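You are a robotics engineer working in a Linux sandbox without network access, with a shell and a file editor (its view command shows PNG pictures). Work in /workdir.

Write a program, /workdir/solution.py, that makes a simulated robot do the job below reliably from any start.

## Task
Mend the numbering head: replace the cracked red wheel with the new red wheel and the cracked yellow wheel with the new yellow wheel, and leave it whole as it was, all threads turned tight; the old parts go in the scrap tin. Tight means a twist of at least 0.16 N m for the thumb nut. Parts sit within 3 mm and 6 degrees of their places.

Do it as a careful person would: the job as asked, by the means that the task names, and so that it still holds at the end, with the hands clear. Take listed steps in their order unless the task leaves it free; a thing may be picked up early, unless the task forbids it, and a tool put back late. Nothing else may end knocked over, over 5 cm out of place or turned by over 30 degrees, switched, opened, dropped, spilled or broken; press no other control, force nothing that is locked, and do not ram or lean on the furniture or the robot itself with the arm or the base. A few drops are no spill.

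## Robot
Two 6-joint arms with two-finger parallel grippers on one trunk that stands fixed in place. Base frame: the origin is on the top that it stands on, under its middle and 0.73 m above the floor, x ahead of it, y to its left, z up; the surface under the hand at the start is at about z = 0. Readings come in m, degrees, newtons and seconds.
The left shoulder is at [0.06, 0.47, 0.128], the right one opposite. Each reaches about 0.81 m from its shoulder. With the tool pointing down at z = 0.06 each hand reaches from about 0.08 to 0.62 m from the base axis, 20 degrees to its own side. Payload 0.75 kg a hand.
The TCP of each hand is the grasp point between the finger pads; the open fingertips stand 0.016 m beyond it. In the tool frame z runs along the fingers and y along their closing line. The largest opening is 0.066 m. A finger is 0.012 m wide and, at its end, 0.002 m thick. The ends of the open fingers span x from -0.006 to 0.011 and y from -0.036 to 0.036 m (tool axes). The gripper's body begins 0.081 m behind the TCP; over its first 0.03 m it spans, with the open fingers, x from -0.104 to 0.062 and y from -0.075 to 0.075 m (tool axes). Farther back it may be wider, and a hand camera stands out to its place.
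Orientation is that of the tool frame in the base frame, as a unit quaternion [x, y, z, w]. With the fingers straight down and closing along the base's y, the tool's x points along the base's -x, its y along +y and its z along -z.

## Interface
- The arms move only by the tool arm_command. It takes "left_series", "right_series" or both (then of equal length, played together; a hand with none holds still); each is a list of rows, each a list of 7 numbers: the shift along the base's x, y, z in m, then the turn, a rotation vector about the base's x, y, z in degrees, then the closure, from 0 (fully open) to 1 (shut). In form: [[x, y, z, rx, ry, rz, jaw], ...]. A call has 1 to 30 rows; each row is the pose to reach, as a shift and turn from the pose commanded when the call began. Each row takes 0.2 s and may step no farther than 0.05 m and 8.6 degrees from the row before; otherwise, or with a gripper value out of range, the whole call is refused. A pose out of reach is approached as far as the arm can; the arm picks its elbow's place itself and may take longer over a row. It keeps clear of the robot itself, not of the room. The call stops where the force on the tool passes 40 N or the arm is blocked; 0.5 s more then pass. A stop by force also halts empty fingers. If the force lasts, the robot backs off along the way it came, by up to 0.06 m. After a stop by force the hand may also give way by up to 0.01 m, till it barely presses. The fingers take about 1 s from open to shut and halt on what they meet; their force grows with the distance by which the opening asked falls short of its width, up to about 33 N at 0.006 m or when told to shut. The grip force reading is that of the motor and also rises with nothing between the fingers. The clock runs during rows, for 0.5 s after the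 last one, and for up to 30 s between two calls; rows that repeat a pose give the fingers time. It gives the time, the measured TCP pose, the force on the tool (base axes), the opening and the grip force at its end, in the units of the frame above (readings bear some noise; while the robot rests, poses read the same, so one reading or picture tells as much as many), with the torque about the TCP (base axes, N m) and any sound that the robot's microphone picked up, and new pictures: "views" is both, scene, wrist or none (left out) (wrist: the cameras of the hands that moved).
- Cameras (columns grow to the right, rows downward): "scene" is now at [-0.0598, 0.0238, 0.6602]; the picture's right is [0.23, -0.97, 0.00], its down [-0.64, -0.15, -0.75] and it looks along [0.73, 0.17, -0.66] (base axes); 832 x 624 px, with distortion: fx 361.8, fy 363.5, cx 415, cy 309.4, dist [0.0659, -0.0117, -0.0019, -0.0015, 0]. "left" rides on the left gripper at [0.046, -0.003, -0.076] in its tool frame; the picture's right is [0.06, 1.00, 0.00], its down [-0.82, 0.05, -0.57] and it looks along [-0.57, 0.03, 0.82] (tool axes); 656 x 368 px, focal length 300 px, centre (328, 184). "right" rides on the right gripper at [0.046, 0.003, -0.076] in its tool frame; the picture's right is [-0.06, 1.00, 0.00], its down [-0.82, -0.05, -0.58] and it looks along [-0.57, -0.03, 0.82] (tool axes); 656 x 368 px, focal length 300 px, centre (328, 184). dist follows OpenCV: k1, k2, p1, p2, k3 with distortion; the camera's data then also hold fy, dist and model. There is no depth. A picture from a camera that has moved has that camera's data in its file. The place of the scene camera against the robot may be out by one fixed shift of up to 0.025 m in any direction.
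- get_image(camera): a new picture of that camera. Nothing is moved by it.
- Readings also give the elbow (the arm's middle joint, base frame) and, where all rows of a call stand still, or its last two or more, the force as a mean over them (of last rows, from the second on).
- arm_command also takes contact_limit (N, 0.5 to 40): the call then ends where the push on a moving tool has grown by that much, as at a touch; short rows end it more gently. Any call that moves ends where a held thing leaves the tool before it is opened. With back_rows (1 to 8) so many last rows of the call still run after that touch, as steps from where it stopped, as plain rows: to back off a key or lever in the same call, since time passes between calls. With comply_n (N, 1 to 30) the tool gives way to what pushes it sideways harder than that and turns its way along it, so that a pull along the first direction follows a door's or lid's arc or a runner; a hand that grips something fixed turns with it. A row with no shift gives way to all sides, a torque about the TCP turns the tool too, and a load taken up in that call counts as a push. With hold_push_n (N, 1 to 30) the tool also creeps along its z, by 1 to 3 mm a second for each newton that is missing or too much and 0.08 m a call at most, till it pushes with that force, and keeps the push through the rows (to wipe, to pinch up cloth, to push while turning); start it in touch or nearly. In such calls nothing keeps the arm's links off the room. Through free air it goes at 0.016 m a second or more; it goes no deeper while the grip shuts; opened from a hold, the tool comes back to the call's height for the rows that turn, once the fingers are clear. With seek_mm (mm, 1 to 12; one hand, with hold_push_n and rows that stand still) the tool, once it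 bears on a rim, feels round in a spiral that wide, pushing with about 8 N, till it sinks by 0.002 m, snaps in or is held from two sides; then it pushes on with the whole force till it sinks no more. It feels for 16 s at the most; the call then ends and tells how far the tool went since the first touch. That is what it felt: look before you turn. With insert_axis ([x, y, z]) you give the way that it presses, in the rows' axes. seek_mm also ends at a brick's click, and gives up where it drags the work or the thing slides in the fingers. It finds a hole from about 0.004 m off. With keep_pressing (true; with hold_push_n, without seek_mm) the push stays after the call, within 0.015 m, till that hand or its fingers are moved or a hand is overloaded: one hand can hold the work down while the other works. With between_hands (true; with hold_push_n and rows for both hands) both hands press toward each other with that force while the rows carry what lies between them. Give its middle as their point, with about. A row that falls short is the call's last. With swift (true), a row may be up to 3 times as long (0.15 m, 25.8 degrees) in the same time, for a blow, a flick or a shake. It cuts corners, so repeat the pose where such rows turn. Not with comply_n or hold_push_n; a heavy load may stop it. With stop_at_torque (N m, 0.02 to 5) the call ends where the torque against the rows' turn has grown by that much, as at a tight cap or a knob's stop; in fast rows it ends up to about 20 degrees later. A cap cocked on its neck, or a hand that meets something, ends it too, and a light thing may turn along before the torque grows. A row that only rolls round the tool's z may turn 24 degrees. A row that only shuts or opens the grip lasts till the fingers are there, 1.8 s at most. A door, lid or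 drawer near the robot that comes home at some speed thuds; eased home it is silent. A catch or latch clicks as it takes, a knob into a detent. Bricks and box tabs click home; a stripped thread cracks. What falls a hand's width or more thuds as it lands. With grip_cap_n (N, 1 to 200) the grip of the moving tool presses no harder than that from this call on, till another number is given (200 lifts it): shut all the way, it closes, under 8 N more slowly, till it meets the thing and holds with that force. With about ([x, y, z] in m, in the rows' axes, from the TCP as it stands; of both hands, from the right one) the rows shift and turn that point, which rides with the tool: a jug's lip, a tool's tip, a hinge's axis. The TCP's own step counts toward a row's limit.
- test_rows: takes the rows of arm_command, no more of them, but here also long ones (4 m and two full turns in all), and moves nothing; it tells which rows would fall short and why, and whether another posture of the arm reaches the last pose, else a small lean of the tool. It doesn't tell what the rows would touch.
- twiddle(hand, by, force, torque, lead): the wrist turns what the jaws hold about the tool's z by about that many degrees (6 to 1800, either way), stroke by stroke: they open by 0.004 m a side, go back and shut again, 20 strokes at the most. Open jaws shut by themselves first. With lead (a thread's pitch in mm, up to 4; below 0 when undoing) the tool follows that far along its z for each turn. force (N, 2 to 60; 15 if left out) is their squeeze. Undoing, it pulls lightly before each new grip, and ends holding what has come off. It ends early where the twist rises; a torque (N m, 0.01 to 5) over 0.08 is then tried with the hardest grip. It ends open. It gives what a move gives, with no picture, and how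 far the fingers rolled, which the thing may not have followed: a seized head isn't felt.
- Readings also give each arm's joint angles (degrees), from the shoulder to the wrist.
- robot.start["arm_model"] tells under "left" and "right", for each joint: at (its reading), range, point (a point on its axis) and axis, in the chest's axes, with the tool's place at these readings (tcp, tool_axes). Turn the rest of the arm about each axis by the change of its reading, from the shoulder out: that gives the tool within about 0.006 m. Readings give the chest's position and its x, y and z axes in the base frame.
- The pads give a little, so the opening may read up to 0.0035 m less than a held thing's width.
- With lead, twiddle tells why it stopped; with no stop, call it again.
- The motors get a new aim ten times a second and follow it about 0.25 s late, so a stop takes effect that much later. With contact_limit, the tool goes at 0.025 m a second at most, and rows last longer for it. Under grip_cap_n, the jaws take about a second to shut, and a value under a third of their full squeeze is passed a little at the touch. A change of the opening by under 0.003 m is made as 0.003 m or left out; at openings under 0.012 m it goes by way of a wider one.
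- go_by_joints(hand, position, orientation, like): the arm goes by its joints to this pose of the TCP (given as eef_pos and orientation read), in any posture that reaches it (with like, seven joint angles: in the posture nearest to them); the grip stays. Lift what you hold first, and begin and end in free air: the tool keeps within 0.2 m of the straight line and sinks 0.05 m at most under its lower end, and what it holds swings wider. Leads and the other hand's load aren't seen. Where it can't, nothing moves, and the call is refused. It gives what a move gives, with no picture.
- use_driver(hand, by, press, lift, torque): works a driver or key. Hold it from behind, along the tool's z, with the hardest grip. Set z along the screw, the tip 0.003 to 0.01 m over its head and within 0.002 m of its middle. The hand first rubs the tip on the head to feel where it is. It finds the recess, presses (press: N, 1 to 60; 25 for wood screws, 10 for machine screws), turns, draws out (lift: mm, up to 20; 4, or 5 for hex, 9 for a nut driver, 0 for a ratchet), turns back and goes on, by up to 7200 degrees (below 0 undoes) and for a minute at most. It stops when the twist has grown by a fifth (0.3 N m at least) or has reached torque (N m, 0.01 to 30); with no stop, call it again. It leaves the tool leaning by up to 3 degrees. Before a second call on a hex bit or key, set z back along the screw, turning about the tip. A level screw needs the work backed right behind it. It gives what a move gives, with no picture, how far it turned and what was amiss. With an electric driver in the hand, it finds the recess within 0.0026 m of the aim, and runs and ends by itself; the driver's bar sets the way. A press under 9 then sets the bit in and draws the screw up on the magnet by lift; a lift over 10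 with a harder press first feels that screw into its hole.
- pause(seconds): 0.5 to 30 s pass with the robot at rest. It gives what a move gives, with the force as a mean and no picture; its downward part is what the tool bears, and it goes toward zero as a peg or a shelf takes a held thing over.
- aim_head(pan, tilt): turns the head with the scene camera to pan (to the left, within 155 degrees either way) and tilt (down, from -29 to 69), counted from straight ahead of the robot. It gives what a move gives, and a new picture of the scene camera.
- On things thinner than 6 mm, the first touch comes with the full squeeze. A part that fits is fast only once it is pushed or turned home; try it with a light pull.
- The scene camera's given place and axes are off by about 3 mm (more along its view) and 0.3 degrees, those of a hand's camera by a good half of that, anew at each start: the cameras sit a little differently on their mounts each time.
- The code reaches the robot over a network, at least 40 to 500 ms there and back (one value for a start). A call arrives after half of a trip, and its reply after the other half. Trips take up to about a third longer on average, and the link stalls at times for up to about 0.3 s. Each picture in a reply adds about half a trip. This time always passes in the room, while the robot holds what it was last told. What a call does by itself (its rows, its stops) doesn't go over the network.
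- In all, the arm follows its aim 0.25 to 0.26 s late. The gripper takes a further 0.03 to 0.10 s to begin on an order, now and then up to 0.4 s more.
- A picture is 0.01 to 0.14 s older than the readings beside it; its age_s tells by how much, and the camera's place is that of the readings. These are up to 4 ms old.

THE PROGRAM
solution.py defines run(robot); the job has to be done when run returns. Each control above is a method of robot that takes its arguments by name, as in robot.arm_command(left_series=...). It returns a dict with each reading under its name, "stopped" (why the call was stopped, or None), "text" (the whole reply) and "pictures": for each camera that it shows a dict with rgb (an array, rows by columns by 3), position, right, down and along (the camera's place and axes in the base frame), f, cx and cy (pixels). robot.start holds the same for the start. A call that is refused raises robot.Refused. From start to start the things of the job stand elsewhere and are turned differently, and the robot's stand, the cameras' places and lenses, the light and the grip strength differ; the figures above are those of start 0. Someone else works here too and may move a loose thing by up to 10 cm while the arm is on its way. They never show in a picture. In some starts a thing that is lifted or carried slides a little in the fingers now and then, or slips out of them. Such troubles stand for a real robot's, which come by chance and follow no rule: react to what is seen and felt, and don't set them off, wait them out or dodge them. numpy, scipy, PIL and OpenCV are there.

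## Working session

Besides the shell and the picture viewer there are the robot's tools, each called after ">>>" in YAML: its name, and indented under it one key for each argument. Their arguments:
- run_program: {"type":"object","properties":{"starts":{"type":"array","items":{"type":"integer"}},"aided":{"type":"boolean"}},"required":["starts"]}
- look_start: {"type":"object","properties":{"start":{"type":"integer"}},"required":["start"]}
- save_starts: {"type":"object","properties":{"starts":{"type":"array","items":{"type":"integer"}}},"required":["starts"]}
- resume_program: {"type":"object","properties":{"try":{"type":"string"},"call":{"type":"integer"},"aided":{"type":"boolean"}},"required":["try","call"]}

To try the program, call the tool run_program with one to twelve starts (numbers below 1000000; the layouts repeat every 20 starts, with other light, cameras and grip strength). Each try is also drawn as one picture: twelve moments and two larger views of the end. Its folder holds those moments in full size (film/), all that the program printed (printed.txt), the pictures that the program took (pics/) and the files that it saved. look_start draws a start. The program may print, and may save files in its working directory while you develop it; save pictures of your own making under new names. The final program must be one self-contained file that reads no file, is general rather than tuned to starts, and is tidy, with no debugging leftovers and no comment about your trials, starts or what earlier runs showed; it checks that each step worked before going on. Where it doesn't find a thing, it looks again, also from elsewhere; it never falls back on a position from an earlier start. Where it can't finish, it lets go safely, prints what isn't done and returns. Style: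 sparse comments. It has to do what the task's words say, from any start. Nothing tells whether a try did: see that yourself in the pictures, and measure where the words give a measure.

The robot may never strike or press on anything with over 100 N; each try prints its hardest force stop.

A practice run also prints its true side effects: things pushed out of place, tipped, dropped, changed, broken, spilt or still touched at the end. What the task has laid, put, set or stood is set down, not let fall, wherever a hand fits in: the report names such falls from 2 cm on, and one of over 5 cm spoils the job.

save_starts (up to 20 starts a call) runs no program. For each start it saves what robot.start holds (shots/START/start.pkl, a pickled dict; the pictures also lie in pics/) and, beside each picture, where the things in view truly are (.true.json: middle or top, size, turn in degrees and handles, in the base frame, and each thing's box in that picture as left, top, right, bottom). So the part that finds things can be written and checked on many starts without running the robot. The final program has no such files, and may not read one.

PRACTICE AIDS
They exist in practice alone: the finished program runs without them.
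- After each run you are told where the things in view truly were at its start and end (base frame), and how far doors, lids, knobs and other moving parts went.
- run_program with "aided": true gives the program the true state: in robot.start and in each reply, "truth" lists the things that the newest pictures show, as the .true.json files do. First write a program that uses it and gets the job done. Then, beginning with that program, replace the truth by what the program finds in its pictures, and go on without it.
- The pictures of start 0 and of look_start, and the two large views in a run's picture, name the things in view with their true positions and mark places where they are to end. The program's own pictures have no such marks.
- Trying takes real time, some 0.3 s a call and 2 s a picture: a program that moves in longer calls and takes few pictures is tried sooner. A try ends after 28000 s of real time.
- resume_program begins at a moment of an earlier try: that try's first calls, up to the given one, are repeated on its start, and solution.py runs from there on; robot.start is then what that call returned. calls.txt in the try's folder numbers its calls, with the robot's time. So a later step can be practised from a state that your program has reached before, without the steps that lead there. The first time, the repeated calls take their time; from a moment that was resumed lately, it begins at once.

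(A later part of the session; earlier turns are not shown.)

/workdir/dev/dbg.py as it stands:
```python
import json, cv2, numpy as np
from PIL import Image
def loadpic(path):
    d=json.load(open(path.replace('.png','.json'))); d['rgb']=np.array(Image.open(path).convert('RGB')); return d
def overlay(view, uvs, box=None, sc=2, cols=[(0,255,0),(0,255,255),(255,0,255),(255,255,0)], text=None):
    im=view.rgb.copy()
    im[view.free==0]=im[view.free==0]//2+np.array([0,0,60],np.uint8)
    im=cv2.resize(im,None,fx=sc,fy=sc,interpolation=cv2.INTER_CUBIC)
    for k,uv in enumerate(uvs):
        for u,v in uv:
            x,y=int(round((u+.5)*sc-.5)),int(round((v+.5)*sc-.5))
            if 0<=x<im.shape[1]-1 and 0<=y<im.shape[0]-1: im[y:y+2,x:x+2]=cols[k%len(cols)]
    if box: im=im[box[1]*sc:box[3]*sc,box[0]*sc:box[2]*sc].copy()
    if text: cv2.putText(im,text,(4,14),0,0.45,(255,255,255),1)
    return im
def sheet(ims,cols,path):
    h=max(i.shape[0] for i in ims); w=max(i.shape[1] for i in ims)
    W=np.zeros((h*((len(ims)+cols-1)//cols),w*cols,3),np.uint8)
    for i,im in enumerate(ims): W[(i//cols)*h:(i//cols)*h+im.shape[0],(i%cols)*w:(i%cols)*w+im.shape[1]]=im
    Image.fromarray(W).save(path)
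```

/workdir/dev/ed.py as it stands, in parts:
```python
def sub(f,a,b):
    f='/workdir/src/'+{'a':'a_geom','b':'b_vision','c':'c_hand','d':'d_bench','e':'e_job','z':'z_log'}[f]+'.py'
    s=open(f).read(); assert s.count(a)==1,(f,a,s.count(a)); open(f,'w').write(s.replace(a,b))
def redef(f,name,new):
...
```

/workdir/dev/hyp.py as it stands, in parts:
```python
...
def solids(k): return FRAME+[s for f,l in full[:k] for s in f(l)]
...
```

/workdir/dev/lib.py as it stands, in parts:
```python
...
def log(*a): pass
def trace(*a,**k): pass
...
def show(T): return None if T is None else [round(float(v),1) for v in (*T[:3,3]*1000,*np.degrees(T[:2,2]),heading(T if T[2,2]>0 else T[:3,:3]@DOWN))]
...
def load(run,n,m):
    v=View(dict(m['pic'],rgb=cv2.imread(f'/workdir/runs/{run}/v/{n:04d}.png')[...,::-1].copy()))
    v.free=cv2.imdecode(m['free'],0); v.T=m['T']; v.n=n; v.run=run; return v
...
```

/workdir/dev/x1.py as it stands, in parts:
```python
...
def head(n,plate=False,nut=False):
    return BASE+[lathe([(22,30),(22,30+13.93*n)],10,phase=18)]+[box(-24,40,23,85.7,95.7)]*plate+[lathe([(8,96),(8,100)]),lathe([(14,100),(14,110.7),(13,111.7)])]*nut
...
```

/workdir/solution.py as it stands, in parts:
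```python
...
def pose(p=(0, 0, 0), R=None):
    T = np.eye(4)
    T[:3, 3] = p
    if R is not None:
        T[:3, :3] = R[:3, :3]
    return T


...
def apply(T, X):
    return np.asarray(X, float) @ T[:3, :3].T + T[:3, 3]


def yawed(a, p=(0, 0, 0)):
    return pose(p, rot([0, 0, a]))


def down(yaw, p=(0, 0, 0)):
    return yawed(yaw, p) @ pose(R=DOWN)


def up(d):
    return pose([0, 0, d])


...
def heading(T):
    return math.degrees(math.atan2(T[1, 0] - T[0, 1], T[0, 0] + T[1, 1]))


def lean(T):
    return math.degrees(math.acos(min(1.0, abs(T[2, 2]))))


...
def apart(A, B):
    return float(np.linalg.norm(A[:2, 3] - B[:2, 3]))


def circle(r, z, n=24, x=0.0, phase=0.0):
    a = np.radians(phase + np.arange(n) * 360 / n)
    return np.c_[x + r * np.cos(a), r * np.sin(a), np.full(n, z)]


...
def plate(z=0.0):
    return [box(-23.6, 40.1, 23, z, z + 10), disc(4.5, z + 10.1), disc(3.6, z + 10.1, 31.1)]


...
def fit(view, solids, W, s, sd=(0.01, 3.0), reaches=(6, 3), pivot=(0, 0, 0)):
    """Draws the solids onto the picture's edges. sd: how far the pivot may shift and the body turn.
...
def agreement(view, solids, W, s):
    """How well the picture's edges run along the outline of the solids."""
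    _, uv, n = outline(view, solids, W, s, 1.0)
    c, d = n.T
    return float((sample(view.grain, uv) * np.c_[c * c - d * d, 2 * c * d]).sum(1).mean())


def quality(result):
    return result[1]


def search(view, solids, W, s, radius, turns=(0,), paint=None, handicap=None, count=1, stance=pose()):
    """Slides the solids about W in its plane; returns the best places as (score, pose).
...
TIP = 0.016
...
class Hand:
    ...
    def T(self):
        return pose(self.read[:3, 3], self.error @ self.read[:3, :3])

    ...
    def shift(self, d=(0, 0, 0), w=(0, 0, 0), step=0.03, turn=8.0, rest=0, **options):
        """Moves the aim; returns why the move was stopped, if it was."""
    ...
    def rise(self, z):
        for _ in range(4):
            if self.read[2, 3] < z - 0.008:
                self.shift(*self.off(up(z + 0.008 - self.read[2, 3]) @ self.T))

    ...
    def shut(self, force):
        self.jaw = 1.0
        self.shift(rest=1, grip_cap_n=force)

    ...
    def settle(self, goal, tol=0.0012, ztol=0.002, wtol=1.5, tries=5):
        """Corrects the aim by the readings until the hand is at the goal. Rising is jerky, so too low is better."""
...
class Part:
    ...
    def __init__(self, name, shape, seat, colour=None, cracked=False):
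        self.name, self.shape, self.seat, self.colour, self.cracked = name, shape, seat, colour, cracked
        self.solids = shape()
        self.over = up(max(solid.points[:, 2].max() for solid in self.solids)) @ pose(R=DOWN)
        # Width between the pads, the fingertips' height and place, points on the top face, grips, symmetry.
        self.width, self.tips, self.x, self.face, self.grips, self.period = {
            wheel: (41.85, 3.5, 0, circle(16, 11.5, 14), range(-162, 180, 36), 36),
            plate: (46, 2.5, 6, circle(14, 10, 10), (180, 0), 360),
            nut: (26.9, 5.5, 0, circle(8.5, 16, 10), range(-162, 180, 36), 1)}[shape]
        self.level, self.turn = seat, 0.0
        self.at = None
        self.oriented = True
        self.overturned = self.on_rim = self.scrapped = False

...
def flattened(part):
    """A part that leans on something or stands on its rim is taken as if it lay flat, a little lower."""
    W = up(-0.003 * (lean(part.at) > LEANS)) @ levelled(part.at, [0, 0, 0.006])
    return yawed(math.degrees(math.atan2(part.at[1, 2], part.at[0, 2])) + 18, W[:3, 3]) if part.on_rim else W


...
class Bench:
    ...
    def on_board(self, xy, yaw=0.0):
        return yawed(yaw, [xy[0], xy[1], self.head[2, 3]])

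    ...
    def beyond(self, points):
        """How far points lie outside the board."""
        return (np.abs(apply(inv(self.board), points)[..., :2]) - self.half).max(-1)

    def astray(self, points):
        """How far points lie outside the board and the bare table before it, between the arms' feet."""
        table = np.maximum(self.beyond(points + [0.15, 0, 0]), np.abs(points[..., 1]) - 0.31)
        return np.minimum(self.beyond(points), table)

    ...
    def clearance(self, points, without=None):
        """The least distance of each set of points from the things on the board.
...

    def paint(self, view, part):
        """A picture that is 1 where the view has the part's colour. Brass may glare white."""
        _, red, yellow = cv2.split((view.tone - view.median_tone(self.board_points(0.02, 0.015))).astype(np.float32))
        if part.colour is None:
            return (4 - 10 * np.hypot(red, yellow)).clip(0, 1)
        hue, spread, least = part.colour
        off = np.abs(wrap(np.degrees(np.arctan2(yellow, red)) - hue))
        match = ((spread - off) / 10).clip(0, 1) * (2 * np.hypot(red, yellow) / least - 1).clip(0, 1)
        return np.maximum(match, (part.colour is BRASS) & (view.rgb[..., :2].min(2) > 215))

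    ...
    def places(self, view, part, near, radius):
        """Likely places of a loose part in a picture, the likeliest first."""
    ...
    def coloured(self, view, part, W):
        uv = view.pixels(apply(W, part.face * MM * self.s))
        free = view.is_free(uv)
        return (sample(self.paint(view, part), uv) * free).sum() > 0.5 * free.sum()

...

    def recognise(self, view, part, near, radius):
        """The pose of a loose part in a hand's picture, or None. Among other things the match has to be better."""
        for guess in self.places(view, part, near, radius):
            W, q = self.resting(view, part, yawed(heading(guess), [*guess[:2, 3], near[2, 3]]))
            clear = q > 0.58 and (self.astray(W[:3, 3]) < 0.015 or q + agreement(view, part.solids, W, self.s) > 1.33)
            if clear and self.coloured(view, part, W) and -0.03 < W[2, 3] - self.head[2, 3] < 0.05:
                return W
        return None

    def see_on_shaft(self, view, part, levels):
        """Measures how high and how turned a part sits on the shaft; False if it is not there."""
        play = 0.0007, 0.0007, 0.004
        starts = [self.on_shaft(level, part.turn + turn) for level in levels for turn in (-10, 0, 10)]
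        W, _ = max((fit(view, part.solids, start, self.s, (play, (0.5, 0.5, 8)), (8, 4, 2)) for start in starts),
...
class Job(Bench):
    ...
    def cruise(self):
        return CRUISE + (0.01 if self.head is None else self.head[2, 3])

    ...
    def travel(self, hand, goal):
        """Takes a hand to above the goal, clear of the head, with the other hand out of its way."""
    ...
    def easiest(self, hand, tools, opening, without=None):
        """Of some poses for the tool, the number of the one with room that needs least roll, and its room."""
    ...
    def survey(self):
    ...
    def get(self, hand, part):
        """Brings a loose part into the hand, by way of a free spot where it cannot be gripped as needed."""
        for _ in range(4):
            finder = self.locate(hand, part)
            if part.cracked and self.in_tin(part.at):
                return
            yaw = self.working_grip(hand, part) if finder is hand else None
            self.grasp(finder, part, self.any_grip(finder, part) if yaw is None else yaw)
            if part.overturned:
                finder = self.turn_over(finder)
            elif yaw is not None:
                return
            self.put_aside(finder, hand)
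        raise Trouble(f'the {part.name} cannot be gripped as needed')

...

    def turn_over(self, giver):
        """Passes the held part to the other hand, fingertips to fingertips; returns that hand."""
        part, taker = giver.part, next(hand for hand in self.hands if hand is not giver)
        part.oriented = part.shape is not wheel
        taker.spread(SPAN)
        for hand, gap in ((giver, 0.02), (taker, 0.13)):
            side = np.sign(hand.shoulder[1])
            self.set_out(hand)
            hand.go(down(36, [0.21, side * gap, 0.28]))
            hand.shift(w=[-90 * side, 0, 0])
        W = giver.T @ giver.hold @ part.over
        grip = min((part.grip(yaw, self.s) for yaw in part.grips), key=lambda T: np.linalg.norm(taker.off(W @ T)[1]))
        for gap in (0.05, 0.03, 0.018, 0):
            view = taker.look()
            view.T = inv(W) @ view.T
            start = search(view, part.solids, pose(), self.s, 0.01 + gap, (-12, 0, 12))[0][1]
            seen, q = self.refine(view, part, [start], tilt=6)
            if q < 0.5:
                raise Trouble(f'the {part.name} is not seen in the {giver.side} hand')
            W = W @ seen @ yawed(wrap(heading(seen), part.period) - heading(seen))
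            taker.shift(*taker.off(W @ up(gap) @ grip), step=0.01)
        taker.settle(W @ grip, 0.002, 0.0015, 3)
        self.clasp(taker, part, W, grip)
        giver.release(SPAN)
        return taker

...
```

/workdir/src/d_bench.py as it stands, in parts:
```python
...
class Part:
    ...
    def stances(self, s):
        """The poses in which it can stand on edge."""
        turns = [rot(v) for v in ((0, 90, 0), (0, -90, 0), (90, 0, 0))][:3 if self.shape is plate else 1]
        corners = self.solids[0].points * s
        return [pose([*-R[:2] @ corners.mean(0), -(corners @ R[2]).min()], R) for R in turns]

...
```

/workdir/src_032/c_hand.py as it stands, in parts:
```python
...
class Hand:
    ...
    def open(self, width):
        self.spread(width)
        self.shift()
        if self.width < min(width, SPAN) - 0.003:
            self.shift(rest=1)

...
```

```bash
cd /workdir && ls runs | tail -20; ls runs/033_start101 runs/033_start101/pics | head -120; cat runs/033_start101/printed.txt; grep -n "" runs/033_start101/calls.txt | sed -n 1,5p; cat dev/merit.py; cat dev/fp.py; cat dev/lib.py; cat dev/ed.py; cat dev/mk.sh; cat dev/ov.sh
```

```text
031_start1
031_start16
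031_start2
031_start4
032_start16
032_start2
032_start4
032_start7
033_start101
033_start103
033_start104
033_start105
033_start106
033_start107
033_start109
033_start114
033_start116
033_start117
033_start118
033_start119
runs/033_start101:
calls.txt
film
film.png
pics
printed.txt
solution.py

runs/033_start101/pics:
000_left.json
000_left.png
000_right.json
000_right.png
000_scene.json
000_scene.png
004_scene.json
004_scene.png
006_left.json
006_left.png
010_left.json
010_left.png
013_left.json
013_left.png
015_left.json
015_left.png
020_scene.json
020_scene.png
024_left.json
024_left.png
027_left.json
027_left.png
040_left.json
040_left.png
044_left.json
044_left.png
059_left.json
059_left.png
062_left.json
062_left.png
075_left.json
075_left.png
078_left.json
078_left.png
091_left.json
091_left.png
093_left.json
093_left.png
113_left.json
113_left.png
115_left.json
115_left.png
131_left.json
131_left.png
134_left.json
134_left.png
149_left.json
149_left.png
159_left.json
159_left.png
163_left.json
163_left.png
184_left.json
184_left.png
187_left.json
187_left.png
190_left.json
190_left.png
205_left.json
205_left.png
216_right.json
216_right.png
218_right.json
218_right.png
221_right.json
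221_right.png
224_right.json
224_right.png
233_right.json
233_right.png
236_right.json
236_right.png
245_right.json
245_right.png
248_left.json
248_left.png
250_left.json
250_left.png
252_left.json
252_left.png
267_left.json
267_left.png
277_left.json
277_left.png
279_left.json
279_left.png
281_left.json
281_left.png
296_left.json
296_left.png
299_left.json
299_left.png
308_left.json
308_left.png
312_right.json
312_right.png
317_left.json
317_left.png
319_left.json
319_left.png
322_left.json
322_left.png
327_left.json
327_left.png
329_left.json
329_left.png
338_left.json
338_left.png
342_left.json
342_left.png
361_left.json
Stopped, as there is no room to grip the end plate. Not done: put on the end plate, tighten the thumb nut.
1:1 2.0 s arm_command
2:2 5.1 s arm_command
3:3 6.3 s aim_head
4:4 8.5 s go_by_joints
5:5 8.6 s get_image
exec(open('dev/lib.py').read())
import itertools,collections
B=Bench(); P={p.name:p for p in B.parts}
L=[]
for o in pickle.load(open('/tmp/fp_plate0.pkl','rb')):
    if o['lean']<65:
        v=load(o['run'],o['n'],[m for m in metas(o['run'],o['n']) if 'near' in m][0])
        L.append((round(o['q']+agreement(v,B.plate.solids,o['W'],o['s']),2),round(o['lean']),round(o['head']*1000),round(o['clear']*1000)))
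print(sorted(set(L)))
out=collections.defaultdict(list)
for run,n,m in itertools.chain(records('030*'),records('02[0-9]_*'),records('01[4-9]_*')):
    if 'near' in m and m['q']>0.58 and m['name'] in P:
        v=load(run,n,m); part=P[m['name']]
        out[part.shape.__name__+' leaning'*(lean(m['W'])>15)].append((round(m['q']+agreement(v,part.solids,m['W'],m['s']),2),round(m['q'],2),run,n))
for k,L in out.items(): print(k,len(L),sorted(L)[:5])
exec(open('dev/lib.py').read())
import random
name,edge,pat,frac=sys.argv[1],int(sys.argv[2]),sys.argv[3],float(sys.argv[4])
random.seed(1); out=[]; cur=None
for run,n,m in records(pat):
    if run!=cur: cur=run; B=Bench(); B.stack=[]; k=0
    if m.get('name')=='head' and m['q']>0.55:
        B.head=levelled(m['W']); B.s=m['s']; k+=1
        if k<5: B.board=B.head.copy(); B.half=np.array([.343,.138])
    if m.get('name')=='tin': B.tin=levelled(m['W'])
    if 'near' in m and random.random()<frac:
        v=load(run,n,m); part=getattr(B,name); part.on_edge=bool(edge); near=m['near']
        for guess in B.places(v,part,near,0.12):
            W,q=B.resting(v,part,yawed(heading(guess),[*guess[:2,3],near[2,3]]))
            if q>0.58 and B.coloured(v,part,W):
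                uv=outline(v,part.solids,W,B.s)[1]; c=apply(W,part.solids[0].points.mean(0))
                out.append(dict(run=run,n=n,q=q,g=agreement(v,part.solids,W,B.s),lean=lean(W),seen=v.is_free(uv).mean(),clear=B.clearance(c[None]),beyond=B.beyond(c),off=apart(W,near),head=apart(W,B.head),W=W,s=B.s,true=m['name']==part.name))
                break
pickle.dump(out,open(f'/tmp/fp_{name}{edge}.pkl','wb'))
for o in out:
    if o['lean']>15 or o['q']+o['g']<1.3: print(o['run'],o['n'],*['%s %.2f'%(k,o[k]) for k in 'q g lean seen'.split()],*['%s %.0f'%(k,o[k]*1000) for k in 'clear beyond off head'.split()],o['true'])
print(len(out))
import sys,pickle,glob,json,os,time
sys.path.insert(0,'/workdir/dev')
from dbg import sheet
for _f in sorted(glob.glob('/workdir/src/[a-y]_*.py')): exec(compile(open(_f).read(),_f,'exec'))
np.set_printoptions(precision=2,suppress=True,linewidth=200)
def log(*a): pass
def trace(*a,**k): pass
def keep(*a,**k): pass
def tell(*a): pass
def show(T): return None if T is None else [round(float(v),1) for v in (*T[:3,3]*1000,*np.degrees(T[:2,2]),heading(T if T[2,2]>0 else T[:3,:3]@DOWN))]
def metas(run,n):
    f=open(f'/workdir/runs/{run}/v/{n:04d}.pkl','rb'); out=[]
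    while True:
        try: out.append(pickle.load(f))
        except EOFError: return out
def load(run,n,m):
    v=View(dict(m['pic'],rgb=cv2.imread(f'/workdir/runs/{run}/v/{n:04d}.png')[...,::-1].copy()))
    v.free=cv2.imdecode(m['free'],0); v.T=m['T']; v.n=n; v.run=run; return v
def records(pat):
    for d in sorted(glob.glob('/workdir/runs/'+pat)):
        run=os.path.basename(d)
        for f in sorted(glob.glob(d+'/v/*.pkl')):
            n=int(f[-8:-4])
            for m in metas(run,n): yield run,n,m
def truth(run): return pickle.load(open(f'/workdir/runs/{run}/truth.pkl','rb'))
def things(k,c='scene'): return {t['name']:t for t in json.load(open(f'/workdir/shots/{k}/pics/000_{c}.true.json'))['things'] if 'tilt' in t}
def draw(v,items=(),text='',sc=1,box=None):
    im=cv2.resize((255*(v.rgb/255)**0.75).astype(np.uint8),None,fx=sc,fy=sc,interpolation=cv2.INTER_CUBIC)
    for k,it in enumerate(items):
        uv=it if isinstance(it,np.ndarray) else outline(v,*it)[1]
        for u,w in uv[v.is_free(uv)]:
            x,y=int(round((u+.5)*sc-.5)),int(round((w+.5)*sc-.5)); d=2 if sc>1 else 1
            im[y:y+d,x:x+d]=[(0,255,0),(0,255,255),(255,0,255),(255,255,0)][k%4]
    if box is not None:
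        b=(np.array(box)*sc).astype(int).clip(0); im=im[b[1]:b[3],b[0]:b[2]].copy()
    cv2.putText(im,text,(4,14),0,0.45,(255,255,255),1); return im
def save(ims,cols): sheet(ims,cols,'/workdir/pics/m.png')
def sub(f,a,b):
    f='/workdir/src/'+{'a':'a_geom','b':'b_vision','c':'c_hand','d':'d_bench','e':'e_job','z':'z_log'}[f]+'.py'
    s=open(f).read(); assert s.count(a)==1,(f,a,s.count(a)); open(f,'w').write(s.replace(a,b))
def redef(f,name,new):
    import re
    f='/workdir/src/'+{'a':'a_geom','b':'b_vision','c':'c_hand','d':'d_bench','e':'e_job','z':'z_log'}[f]+'.py'
    L=open(f).read().split('\n'); i=[k for k,l in enumerate(L) if re.match(r'\s*(def|class) '+name+r'\b',l)]; assert len(i)==1,(name,i); i=i[0]
    ind=len(L[i])-len(L[i].lstrip()); j=i+1
    while j<len(L) and (not L[j].strip() or len(L[j])-len(L[j].lstrip())>ind): j+=1
    if new:
        while not L[j-1].strip(): j-=1
    open(f,'w').write('\n'.join(L[:i]+(new.strip('\n').split('\n') if new else [])+L[j:]))
#!/bin/bash
cd /workdir && cat src/[a-e]_*.py src/z_log.py > solution.py && python -c "import ast;ast.parse(open('solution.py').read())" && (python -m pyflakes solution.py 2>/dev/null | head; true)
#!/bin/bash
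# overview of a run: troubles and end
for d in /workdir/runs/$1_start*; do echo "--- $(basename $d)"; awk -v all="$2" '/^  #/{n=$1" "$2} /^=====/{step=$0} /^== /{sub_=$0} /TROUBLE/{print n, $0, "|", substr(step,7), "|", substr(sub_,4)} /REAL|Error|REFUSED/{print n,$0} all&&/^==/{print n,$0}' $d/log.txt | cut -c1-190; done
```

```bash
cd /workdir && ls runs/033_start101/pics/*.png | xargs -n1 basename | tr '\n' ' '; cat dev/ps.py; python dev/ps.py 0.6 3 033_start101 248-282
```

```text
000_left.png 000_right.png 000_scene.png 004_scene.png 006_left.png 010_left.png 013_left.png 015_left.png 020_scene.png 024_left.png 027_left.png 040_left.png 044_left.png 059_left.png 062_left.png 075_left.png 078_left.png 091_left.png 093_left.png 113_left.png 115_left.png 131_left.png 134_left.png 149_left.png 159_left.png 163_left.png 184_left.png 187_left.png 190_left.png 205_left.png 216_right.png 218_right.png 221_right.png 224_right.png 233_right.png 236_right.png 245_right.png 248_left.png 250_left.png 252_left.png 267_left.png 277_left.png 279_left.png 281_left.png 296_left.png 299_left.png 308_left.png 312_right.png 317_left.png 319_left.png 322_left.png 327_left.png 329_left.png 338_left.png 342_left.png 361_left.png 364_left.png 367_left.png 369_left.png 375_left.png 379_left.png 396_left.png 399_left.png 402_left.png 407_left.png 409_left.png 415_left.png 424_left.png 428_left.png 430_left.png 437_left.png 441_left.png 457_left.png 460_left.png 462_scene.png 464_left.png 466_left.png 468_scene.png 470_left.png 473_right.png 476_left.png 478_left.png 481_right.png 485_left.png 487_left.png 489_left.png 491_left.png 493_left.png 495_left.png 497_left.png import sys,glob,cv2,numpy as np
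sys.path.insert(0,'/workdir/dev')
from dbg import sheet
sc=float(sys.argv[1]); cols=int(sys.argv[2]); run=sys.argv[3]; ims=[]
for a in sys.argv[4:]:
    lo,hi=(map(int,a.split('-')) if '-' in a else (int(a),int(a)))
    for f in sorted(glob.glob(f'/workdir/runs/{run}/pics/*.png')):
        n=int(f.split('/')[-1].split('_')[0])
        if lo<=n<=hi and 'scene' not in f:
            im=cv2.resize((255*(cv2.imread(f)[...,::-1]/255)**0.75).astype(np.uint8),None,fx=sc,fy=sc,interpolation=cv2.INTER_AREA)
            cv2.putText(im,f.split('/')[-1][:-4],(4,14),0,0.45,(255,255,255),1); ims.append(im)
sheet(ims,cols,'/workdir/pics/m.png'); print(len(ims))
7
```

View /workdir/runs/033_start101/film.png

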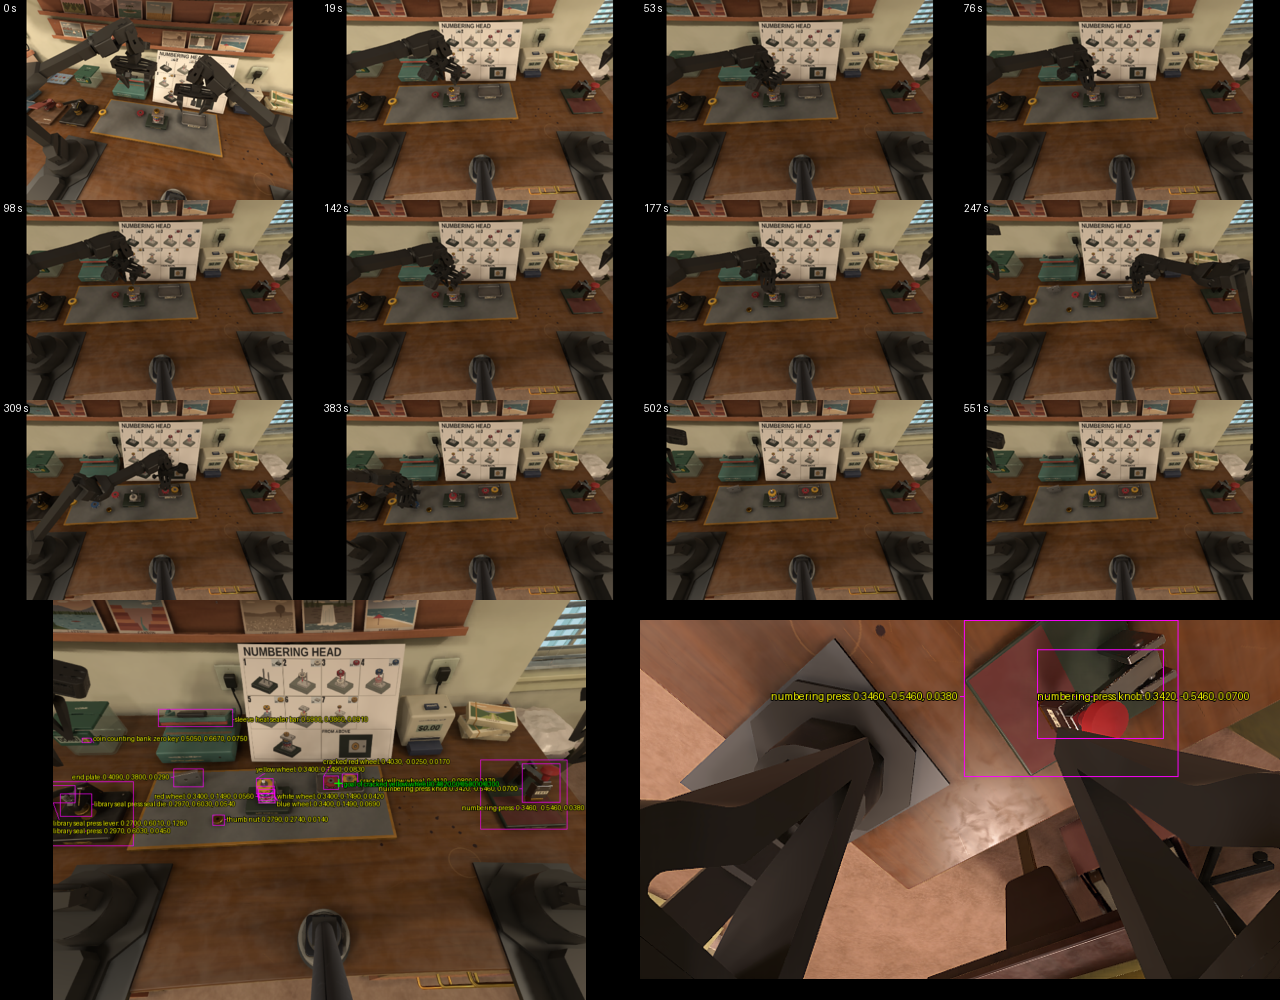

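```bash
cd /workdir && cat > /tmp/e1.py <<'EOF'
exec(open('dev/ed.py').read())
sub('a','''def lean(T):''','''def facing(T):
    return math.degrees(math.atan2(T[1, 2], T[0, 2]))


def lean(T):''')
sub('d',"yawed(math.degrees(math.atan2(part.at[1, 2], part.at[0, 2])) + 18, W[:3, 3])","yawed(facing(part.at) + 18, W[:3, 3])")
sub('d','''        self.over = up(''','''        self.middle = self.solids[0].points.mean(0)
        self.over = up(''')
sub('d','''        corners = self.solids[0].points * s
        return [pose([*-R[:2] @ corners.mean(0), -(corners @ R[2]).min()], R) for R in turns]''',
'''        return [pose(-s * np.r_[R[:2] @ self.middle, (self.solids[0].points @ R[2]).min()], R) for R in turns]''')
redef('d','resting','''
    def merit(self, view, part, result):
        return quality(result) + agreement(view, part.solids, result[0], self.s)

    def standing(self, view, part, spot):
        """The fit of a part that stands on edge at a spot, or None. A wall or a rim may look like the plate."""
        stances = part.stances(self.s)
        starts = [search(view, part.solids, spot, self.s, 0.025, range(a, a + 60, 15), stances=stances)[0][1]
                  for a in range(0, 360, 60)]
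        W, q = max((fit(view, part.solids, start, self.s, (0.01, 5), (8, 4, 2, 2), [0, 0, 0.008]) for start in starts),
                   key=lambda result: self.merit(view, part, result))
        free = part.shape is not plate or self.room(apply(W, [part.middle * self.s])) > 0.015
        return (W, q) if q > 0.68 and free else None

    def resting(self, view, part, spot):
        """The fit of a part that lies or stands at a spot."""
        lying = self.lying(view, part, spot)
        if self.astray(spot[:3, 3]) > 0 or part.shape is plate and not part.on_edge:
            return lying
        standing, least = self.standing(view, part, spot), max(self.merit(view, part, lying) + 0.1, 1.2)
        return standing if standing and self.merit(view, part, standing) > least else lying
''')
redef('d','recognise','''
    def recognise(self, view, part, near, radius):
        """The pose of a loose part in a hand's picture, or None. Among other things the match has to be better."""
        for guess in self.places(view, part, near, radius):
            spot = apply(guess, part.middle * self.s * part.on_edge)
            W, q = self.resting(view, part, yawed(heading(guess), [*spot[:2], near[2, 3]]))
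            trace(view, part.name, part.solids, W, self.s, q, near=near)
            clear = q > 0.58 and self.merit(view, part, (W, q)) > (1.15 if self.astray(W[:3, 3]) < 0.015 else 1.33)
            loose = apart(W, self.head) > (0.045 if part.shape is plate else 0.02)
            if clear and loose and self.coloured(view, part, W) and -0.03 < W[2, 3] - self.head[2, 3] < 0.055:
                return W
        return None
''')
sub('d','''    def paint(self, view, part):''','''    def room(self, points):
        """How far points lie from the things on the board and from its rim."""
        return min(self.clearance(points, self.plate), -0.01 - self.beyond(points).max())

    def paint(self, view, part):''')
sub('e','''                return
            yaw = self.working_grip''','''                return
            if part.on_edge and part.shape is plate:
                self.topple(finder, part)
                continue
            yaw = self.working_grip''')
sub('e','''    def turn_over(self, giver):''','''    def topple(self, hand, part):
        """Tips a standing part over with the shut fingers, toward the side with more room."""
        log('== topple', part.name, show(part.at))
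        ways = [self.on_board(apply(part.at, part.middle * self.s), facing(part.at) + a) for a in (0, 180)]
        way = max(ways, key=lambda W: self.room(apply(W, circle(0.03, 0.005, x=0.04))))
        tools = [way @ down(a, [-0.035, 0, TIP + 0.028]) for a in (0, 180)]
        tool = tools[self.easiest(hand, tools, 0, part)[0]]
        part.at, part.on_edge = way @ pose([0.03, 0, 0]), False
        self.travel(hand, tool)
        hand.shut(10)
        hand.settle(up(0.04) @ tool, 0.005, 0.01, 4, tries=2)
        hand.settle(tool, 0.004, 0.003, 4, tries=3)
        hand.shift(0.06 * way[:3, 0], step=0.008)
        hand.rise(self.cruise())

    def turn_over(self, giver):''')
EOF
python /tmp/e1.py && dev/mk.sh && cp dev/final_033.py solution.py
cat > dev/t101.py <<'EOF'
exec(open('dev/lib.py').read())
run='033_start101'
def pic(n):
    f=glob.glob(f'runs/{run}/pics/{n:03d}_*.png')[0]
    j=json.load(open(f[:-4]+'.json')); return j,cv2.imread(f)[...,::-1].copy()
print(pic(460)[0])
EOF
python dev/t101.py; python dev/ps.py 0.6 3 033_start101 457-497
```

```text
{'position': [0.3844, 0.4534, 0.2588], 'right': [0.9125, 0.409, 0.0], 'down': [0.3335, -0.7441, 0.5787], 'along': [0.2367, -0.5281, -0.8155], 'f': 299.5, 'cx': 328.0, 'cy': 184.0, 'age_s': 0.039}
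16
```

View /workdir/pics/m.png

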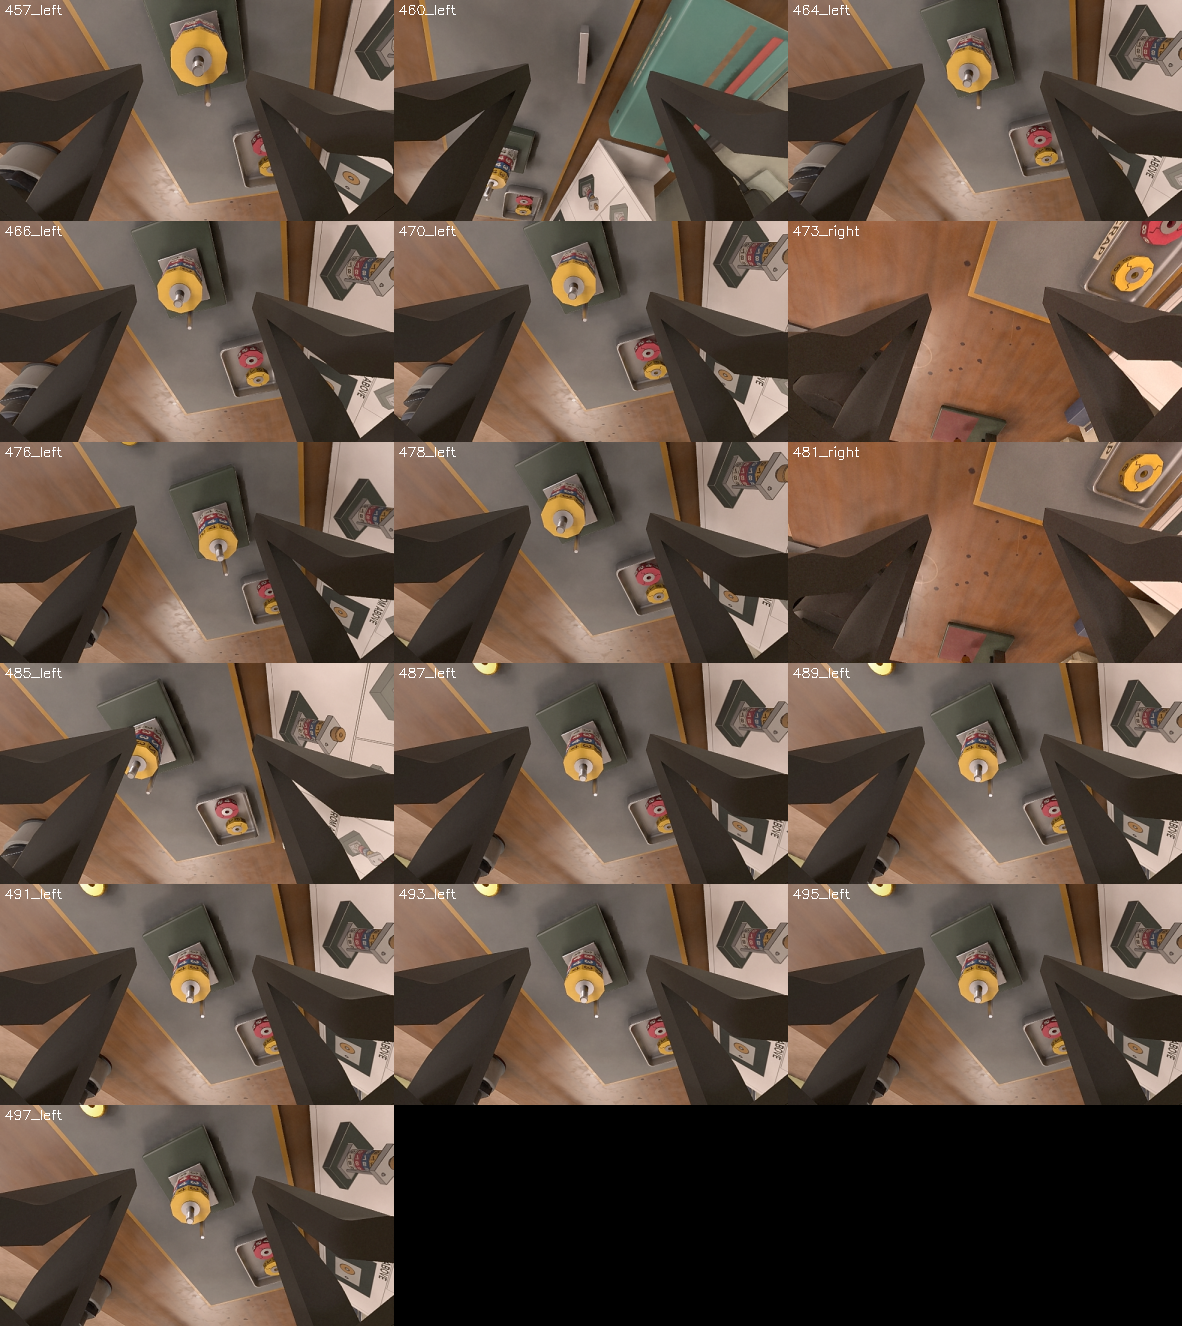

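```bash
cd /workdir && sed -n 452,462p runs/033_start101/calls.txt && cat > dev/x_101.py <<'EOF'
def _run(robot):
    job = Job(robot)
    job.stack = [job.white, job.red, job.blue, job.yellow]
    job.old_red.scrapped = job.old_yellow.scrapped = True
    job.red.at = job.yellow.at = pose()
    job.survey()
    job.red.at = job.yellow.at = None
    job.inspected = True
    job.plate.at = job.on_board([0.40, 0.40])
    job.run()
EOF
cat src/[a-e]_*.py src/z_log.py dev/x_101.py > solution.py
```

```text
452 547.0 s get_image
453 549.2 s arm_command
454 551.4 s arm_command
```

>>> resume_program:
  try: "033_start101"
  call: 456

```text
refused: call: 1 to 454 in that try
```

```bash
cd /workdir && sed -n 408,430p runs/033_start101/calls.txt
```

```text
408 479.4 s arm_command
409 480.4 s arm_command
410 481.8 s arm_command
411 482.7 s arm_command
412 483.5 s arm_command
413 483.5 s get_image
414 484.6 s arm_command
415 486.6 s arm_command
416 486.6 s get_image
417 489.6 s arm_command
418 490.6 s aim_head
419 494.9 s arm_command
420 495.0 s get_image
421 497.1 s arm_command
422 497.2 s get_image
423 501.1 s arm_command
424 502.2 s aim_head
425 506.4 s arm_command
426 506.4 s get_image
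427 510.2 s arm_command
428 512.8 s arm_command
429 512.8 s get_image
430 516.7 s arm_command
```

>>> resume_program:
  try: "033_start101"
  call: 412

```text
start 101: the program ran to its end; ended at 841 s after 246 calls; force stops 0; side effects: none; picture: runs/034_start101/film.png
truly, at the start (base frame, m): white wheel middle [0.341, 0.149, 0.042], turned -87.0 degrees; red wheel middle [0.378, 0.26, 0.013], turned -123.0 degrees; blue wheel middle [0.341, 0.149, 0.069], turned -87.0 degrees; yellow wheel middle [0.333, 0.478, 0.013], turned 148.0 degrees; end plate middle [0.342, 0.142, 0.094], turned -87.0 degrees; thumb nut middle [0.341, 0.149, 0.107], turned -87.0 degrees; cracked red wheel middle [0.341, 0.149, 0.055], turned -87.0 degrees; cracked yellow wheel middle [0.341, 0.149, 0.082], turned -87.0 degrees; scrap tin top [0.401, -0.05, 0.01], turned -87.0 degrees; scrap tin middle [0.401, -0.05, 0.018], turned -87.0 degrees; service block middle [0.341, 0.149, 0.058], turned -87.0 degrees; grey baize board middle [0.341, 0.149, 0.001], turned -87.0 degrees; leaflet middle [0.6, 0.001, 0.134], turned -90.0 degrees; sleeve heat sealer bar middle [0.59, 0.386, 0.091], turned to -0.0 degrees (shut 0.0, open 24.0); library seal press lever middle [0.27, 0.601, 0.128], turned to -0.0 degrees (shut 0.0, open 26.0)
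truly, at the end (base frame, m): white wheel middle [0.34, 0.149, 0.042], turned -88.0 degrees; red wheel middle [0.34, 0.149, 0.055], turned -88.0 degrees; blue wheel middle [0.34, 0.149, 0.069], turned -88.0 degrees; yellow wheel middle [0.34, 0.149, 0.082], turned -88.0 degrees; end plate middle [0.34, 0.141, 0.094], turned -89.0 degrees; thumb nut middle [0.34, 0.148, 0.107], turned -169.0 degrees; cracked red wheel middle [0.404, -0.026, 0.017], turned -106.0 degrees; cracked yellow wheel middle [0.411, -0.081, 0.017], turned -178.0 degrees; scrap tin top [0.402, -0.05, 0.01], turned -87.0 degrees; library seal press lever middle [0.27, 0.601, 0.128], turned to -0.0 degrees (shut 0.0, open 26.0); numbering press knob middle [0.342, -0.546, 0.07], turned to -0.0 degrees (shut 0.0, open 18.0); library seal press seal die middle [0.297, 0.603, 0.054], slid to -0.0 (shut 0.0, open 0.016); numbering press middle [0.346, -0.546, 0.038], turned -87.0 degrees; library seal press middle [0.297, 0.603, 0.045], turned -87.0 degrees; coin counting bank zero key middle [0.505, 0.667, 0.075], slid to -0.0 (shut 0.0, open 0.003); sleeve heat sealer bar middle [0.59, 0.386, 0.091], turned to -0.0 degrees (shut 0.0, open 24.0)
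truly, parts that move: sleeve heat sealer bar turns from 0 (shut) to 24 (open) degrees: -0 at the start, -0 to -0 on the way, -0 at the end; library seal press lever turns from 0 (shut) to 26 (open) degrees: -0 at the start, -0 to -0 on the way, -0 at the end; library seal press seal die slides from 0 (shut) to 16 (open) mm: -0 at the start, -0 to -0 on the way, -0 at the end; coin counting bank zero key slides from 0 (shut) to 3 (open) mm: -0 at the start, -0 to -0 on the way, -0 at the end; postage printer print key slides from 0 (shut) to 3 (open) mm: -0 at the start, -0 to -0 on the way, -0 at the end; hole punch lever turns from 0 (shut) to 20 (open) degrees: -0 at the start, -0 to -0 on the way, -0 at the end; numbering press knob turns from 0 (shut) to 18 (open) degrees: -0 at the start, -0 to -0 on the way, -0 at the end
```

```bash
cd /workdir && cp dev/final_033.py solution.py; dev/ov.sh 034 all; grep -n "see .* end plate" runs/034_start101/log.txt | cut -c1-120 | tail -50; grep -A14 "== topple" runs/034_start101/log.txt | grep -v aim-read | cut -c1-170
```

```text
--- 034_start101
#16 504 ===== put on the end plate
#60 581 TROUBLE the end plate is nowhere to be seen | put on the end plate | 
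#60 581 ===== put on the end plate
#62 583 ===== put on the end plate
#81 634 == topple end plate [411.6, 389.5, 28.9, -54.1, -18.9, -70.8]
#89 651 == grasp end plate left 0
#99 660 == bring end plate
#118 677 ===== tighten the thumb nut
#124 684 == grasp thumb nut left -18
#133 691 == bring thumb nut
#148 716 == screw
#151 722 == grasp thumb nut left 194.527
#164 740 == grasp thumb nut left 194.341
#177 757 == grasp thumb nut left 194.435
#193 776 == grasp thumb nut left 194.178
#206 793 == grasp thumb nut left 194.067
#219 811 == grasp thumb nut left 194.087
#244 841 REAL 781.735 CPU 78.723 16:58:43
135:  see 51 end plate q0.48 [446.7, 61.7, 6.4, 1.3, -27.0, 94.6]
136:  see 51 end plate q0.61 [428.4, 82.9, 3.9, 1.6, -26.9, 4.8]
137:  see 51 end plate q0.56 [448.3, 41.4, 2.5, 0.7, -17.4, 94.5]
141:  see 53 end plate q0.59 [197.6, -75.6, 5.5, -1.1, -0.5, 4.0]
142:  see 53 end plate q0.63 [357.6, 123.4, 9.6, -0.4, -1.9, -178.3]
143:  see 53 end plate q0.64 [343.8, 117.4, -0.7, 1.6, 23.2, 6.0]
144:  see 53 end plate q0.50 [204.7, 103.6, 9.3, -11.4, -15.2, 84.0]
152:  see 57 end plate q0.74 [315.0, -204.9, 15.4, 0.2, -1.4, -176.4]
153:  see 57 end plate q0.66 [384.1, -102.0, 4.4, 22.2, 16.5, 93.4]
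157:  see 59 end plate q0.55 [437.9, -136.8, 26.7, -1.0, 2.7, 3.5]
158:  see 59 end plate q0.51 [455.2, -136.5, 25.8, 1.6, 2.4, -178.3]
159:  see 59 end plate q0.59 [339.9, -195.3, 21.8, 18.7, -2.5, 169.9]
160:  see 59 end plate q0.57 [414.4, -140.0, 23.1, -0.7, 3.7, -176.6]
164:  see 61 end plate q0.71 [413.6, -141.9, 3.6, -0.1, -0.5, -84.8]
165:  see 61 end plate q0.40 [391.1, -143.7, -0.0, 0.3, -0.5, 3.7]
166:  see 61 end plate q0.42 [271.6, -140.9, 9.4, -0.6, 0.3, -85.4]
167:  see 61 end plate q0.51 [355.4, -83.1, 1.0, -25.9, -1.9, 97.1]
178:  see 65 end plate q0.28 [450.1, 423.9, 3.4, 0.1, 0.1, 16.5]
179:  see 65 end plate q0.33 [455.0, 356.7, 1.0, 0.2, -0.1, -72.1]
180:  see 65 end plate q0.31 [452.2, 399.6, -1.4, 0.1, -0.1, -76.1]
181:  see 65 end plate q0.32 [456.9, 335.2, 0.2, 0.1, -0.2, -95.8]
188:  see 69 end plate q0.56 [478.6, -118.9, 19.9, -31.6, -0.7, 2.9]
189:  see 69 end plate q0.35 [400.0, -122.1, 11.8, -0.2, 0.0, 167.6]
190:  see 69 end plate q0.37 [422.6, -120.5, 5.8, 0.2, -0.1, 169.0]
191:  see 69 end plate q0.37 [271.8, -144.9, 12.4, -0.0, 0.2, 96.1]
195:  see 71 end plate q0.44 [418.4, -118.3, 9.0, -0.3, -0.3, 167.1]
196:  see 71 end plate q0.29 [254.2, -141.6, -0.2, 0.1, -0.2, 115.1]
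197:  see 71 end plate q0.40 [401.4, -118.9, 0.9, 0.1, -0.2, -11.8]
198:  see 71 end plate q0.48 [445.6, -102.0, 22.5, -1.1, 0.5, -1.2]
202:  see 73 end plate q0.62 [495.9, -119.5, 4.6, 27.1, -6.5, 11.9]
203:  see 73 end plate q0.45 [412.2, -110.1, 9.1, 0.1, -0.0, -12.2]
204:  see 73 end plate q0.46 [469.3, -127.8, 30.1, -0.2, 0.2, -87.5]
205:  see 73 end plate q0.50 [494.9, -141.5, 1.7, 21.2, -12.4, 13.1]
209:  see 75 end plate q0.46 [407.5, -104.4, 10.3, -0.2, -0.1, 19.0]
210:  see 75 end plate q0.47 [465.8, -136.4, -1.7, -1.2, 1.1, -84.9]
211:  see 75 end plate q0.35 [426.5, -119.9, 0.8, 0.1, -0.1, 177.2]
212:  see 75 end plate q0.39 [470.3, -186.9, 19.8, -0.2, 0.2, 87.9]
218:  see 78 end plate q0.27 [448.4, 451.1, 17.7, -0.2, 0.2, -4.7]
219:  see 78 end plate q0.36 [452.3, 404.0, 13.2, 0.1, -0.2, 1.2]
220:  see 78 end plate q0.37 [451.4, 383.7, 20.1, -0.1, 0.2, -96.9]
221:  see 78 end plate q0.31 [449.9, 428.8, 10.6, 0.2, 0.4, -74.6]
225:  see 80 end plate q0.85 [408.4, 390.0, 29.1, -54.2, -18.7, 109.7]
229:  see 82 end plate q0.29 [452.9, 399.0, 9.9, -0.0, -0.1, 79.9]
230:  see 82 end plate q0.84 [411.6, 389.5, 28.9, -54.1, -18.9, -70.8]
247:  see 90 end plate q0.71 [379.6, 380.0, 6.9, -0.1, -0.2, -70.9]
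256:  see 94 end plate q0.84 [380.2, 378.7, 4.8, -0.3, 0.9, -71.0]
259:  see 96 end plate q0.84 [379.7, 379.5, 7.0, 0.4, 0.5, -71.1]
273:  see 102 held end plate q0.81 [251.7, 150.4, 158.5, 0.1, -4.0, -87.4]
282:  see 106 held end plate q0.83 [341.5, 149.6, 131.0, -0.5, 0.4, -87.5]
317:  see 119 end plate q0.83 [340.4, 152.7, 90.1, 0.0, -0.2, -87.0]
== topple end plate [411.6, 389.5, 28.9, -54.1, -18.9, -70.8]
  #83 638 L ('3r', [12.8, -11.5, 4.0, -0.8, -0.5, -21.2]) > p [439.3, 395.9, 176.3] z [-0.3, -0.9] y-160.2 F [-2.4, 0.1, -1.2] T0.03 w65.5/0   
  #84 643 L ('2r', [0.0, 0.0, 0.0, 0.0, 0.0, 0.0]) > p [441.0, 395.3, 176.3] z [-0.3, -1.0] y-160.4 F [-1.0, 0.4, -0.4] T-0.05 w0.0/0 {'grip_cap_n': 10}  
  #85 645 L ('4r', [1.4, -2.9, -79.7, 0.7, 0.3, -0.3]) > p [442.9, 391.9, 101.6] z [-0.0, -0.5] y-160.8 F [-0.4, 1.0, 1.3] T-0.01 w0.0/0   
  #86 646 L ('2r', [-0.2, -0.0, -46.7, 0.3, 0.6, -0.0]) > p [442.8, 391.8, 55.0] z [-0.5, -0.3] y-160.8 F [0.8, 0.1, -0.1] T0.02 w0.0/0   
  #87 648 L ('8r', [-56.7, -19.8, -0.0, 0.0, 0.0, 0.0]) > p [387.0, 372.9, 48.8] z [-1.4, -0.1] y-160.8 F [2.2, -0.2, -0.3] T0.00 w0.0/0   
  #88 649 L ('5r', [0.0, 0.0, 132.7, -0.0, -0.0, -0.0]) > p [384.3, 371.8, 176.8] z [-2.0, 0.1] y-160.8 F [0.1, -0.1, -0.6] T0.01 w0.0/0   
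  #89 651 L ('1r', [20.7, 6.8, -3.3, -0.2, -1.3, -0.4]) > p [403.2, 375.8, 180.1] z [-0.2, -0.0] y-161.4 F [-1.3, -0.4, -1.4] T0.01 w65.8/0   
```

```bash
cd /workdir && python dev/vs.py 0.6 3 - 034_start101 65 78 80 82 90 94
```

```text
(no output)
```

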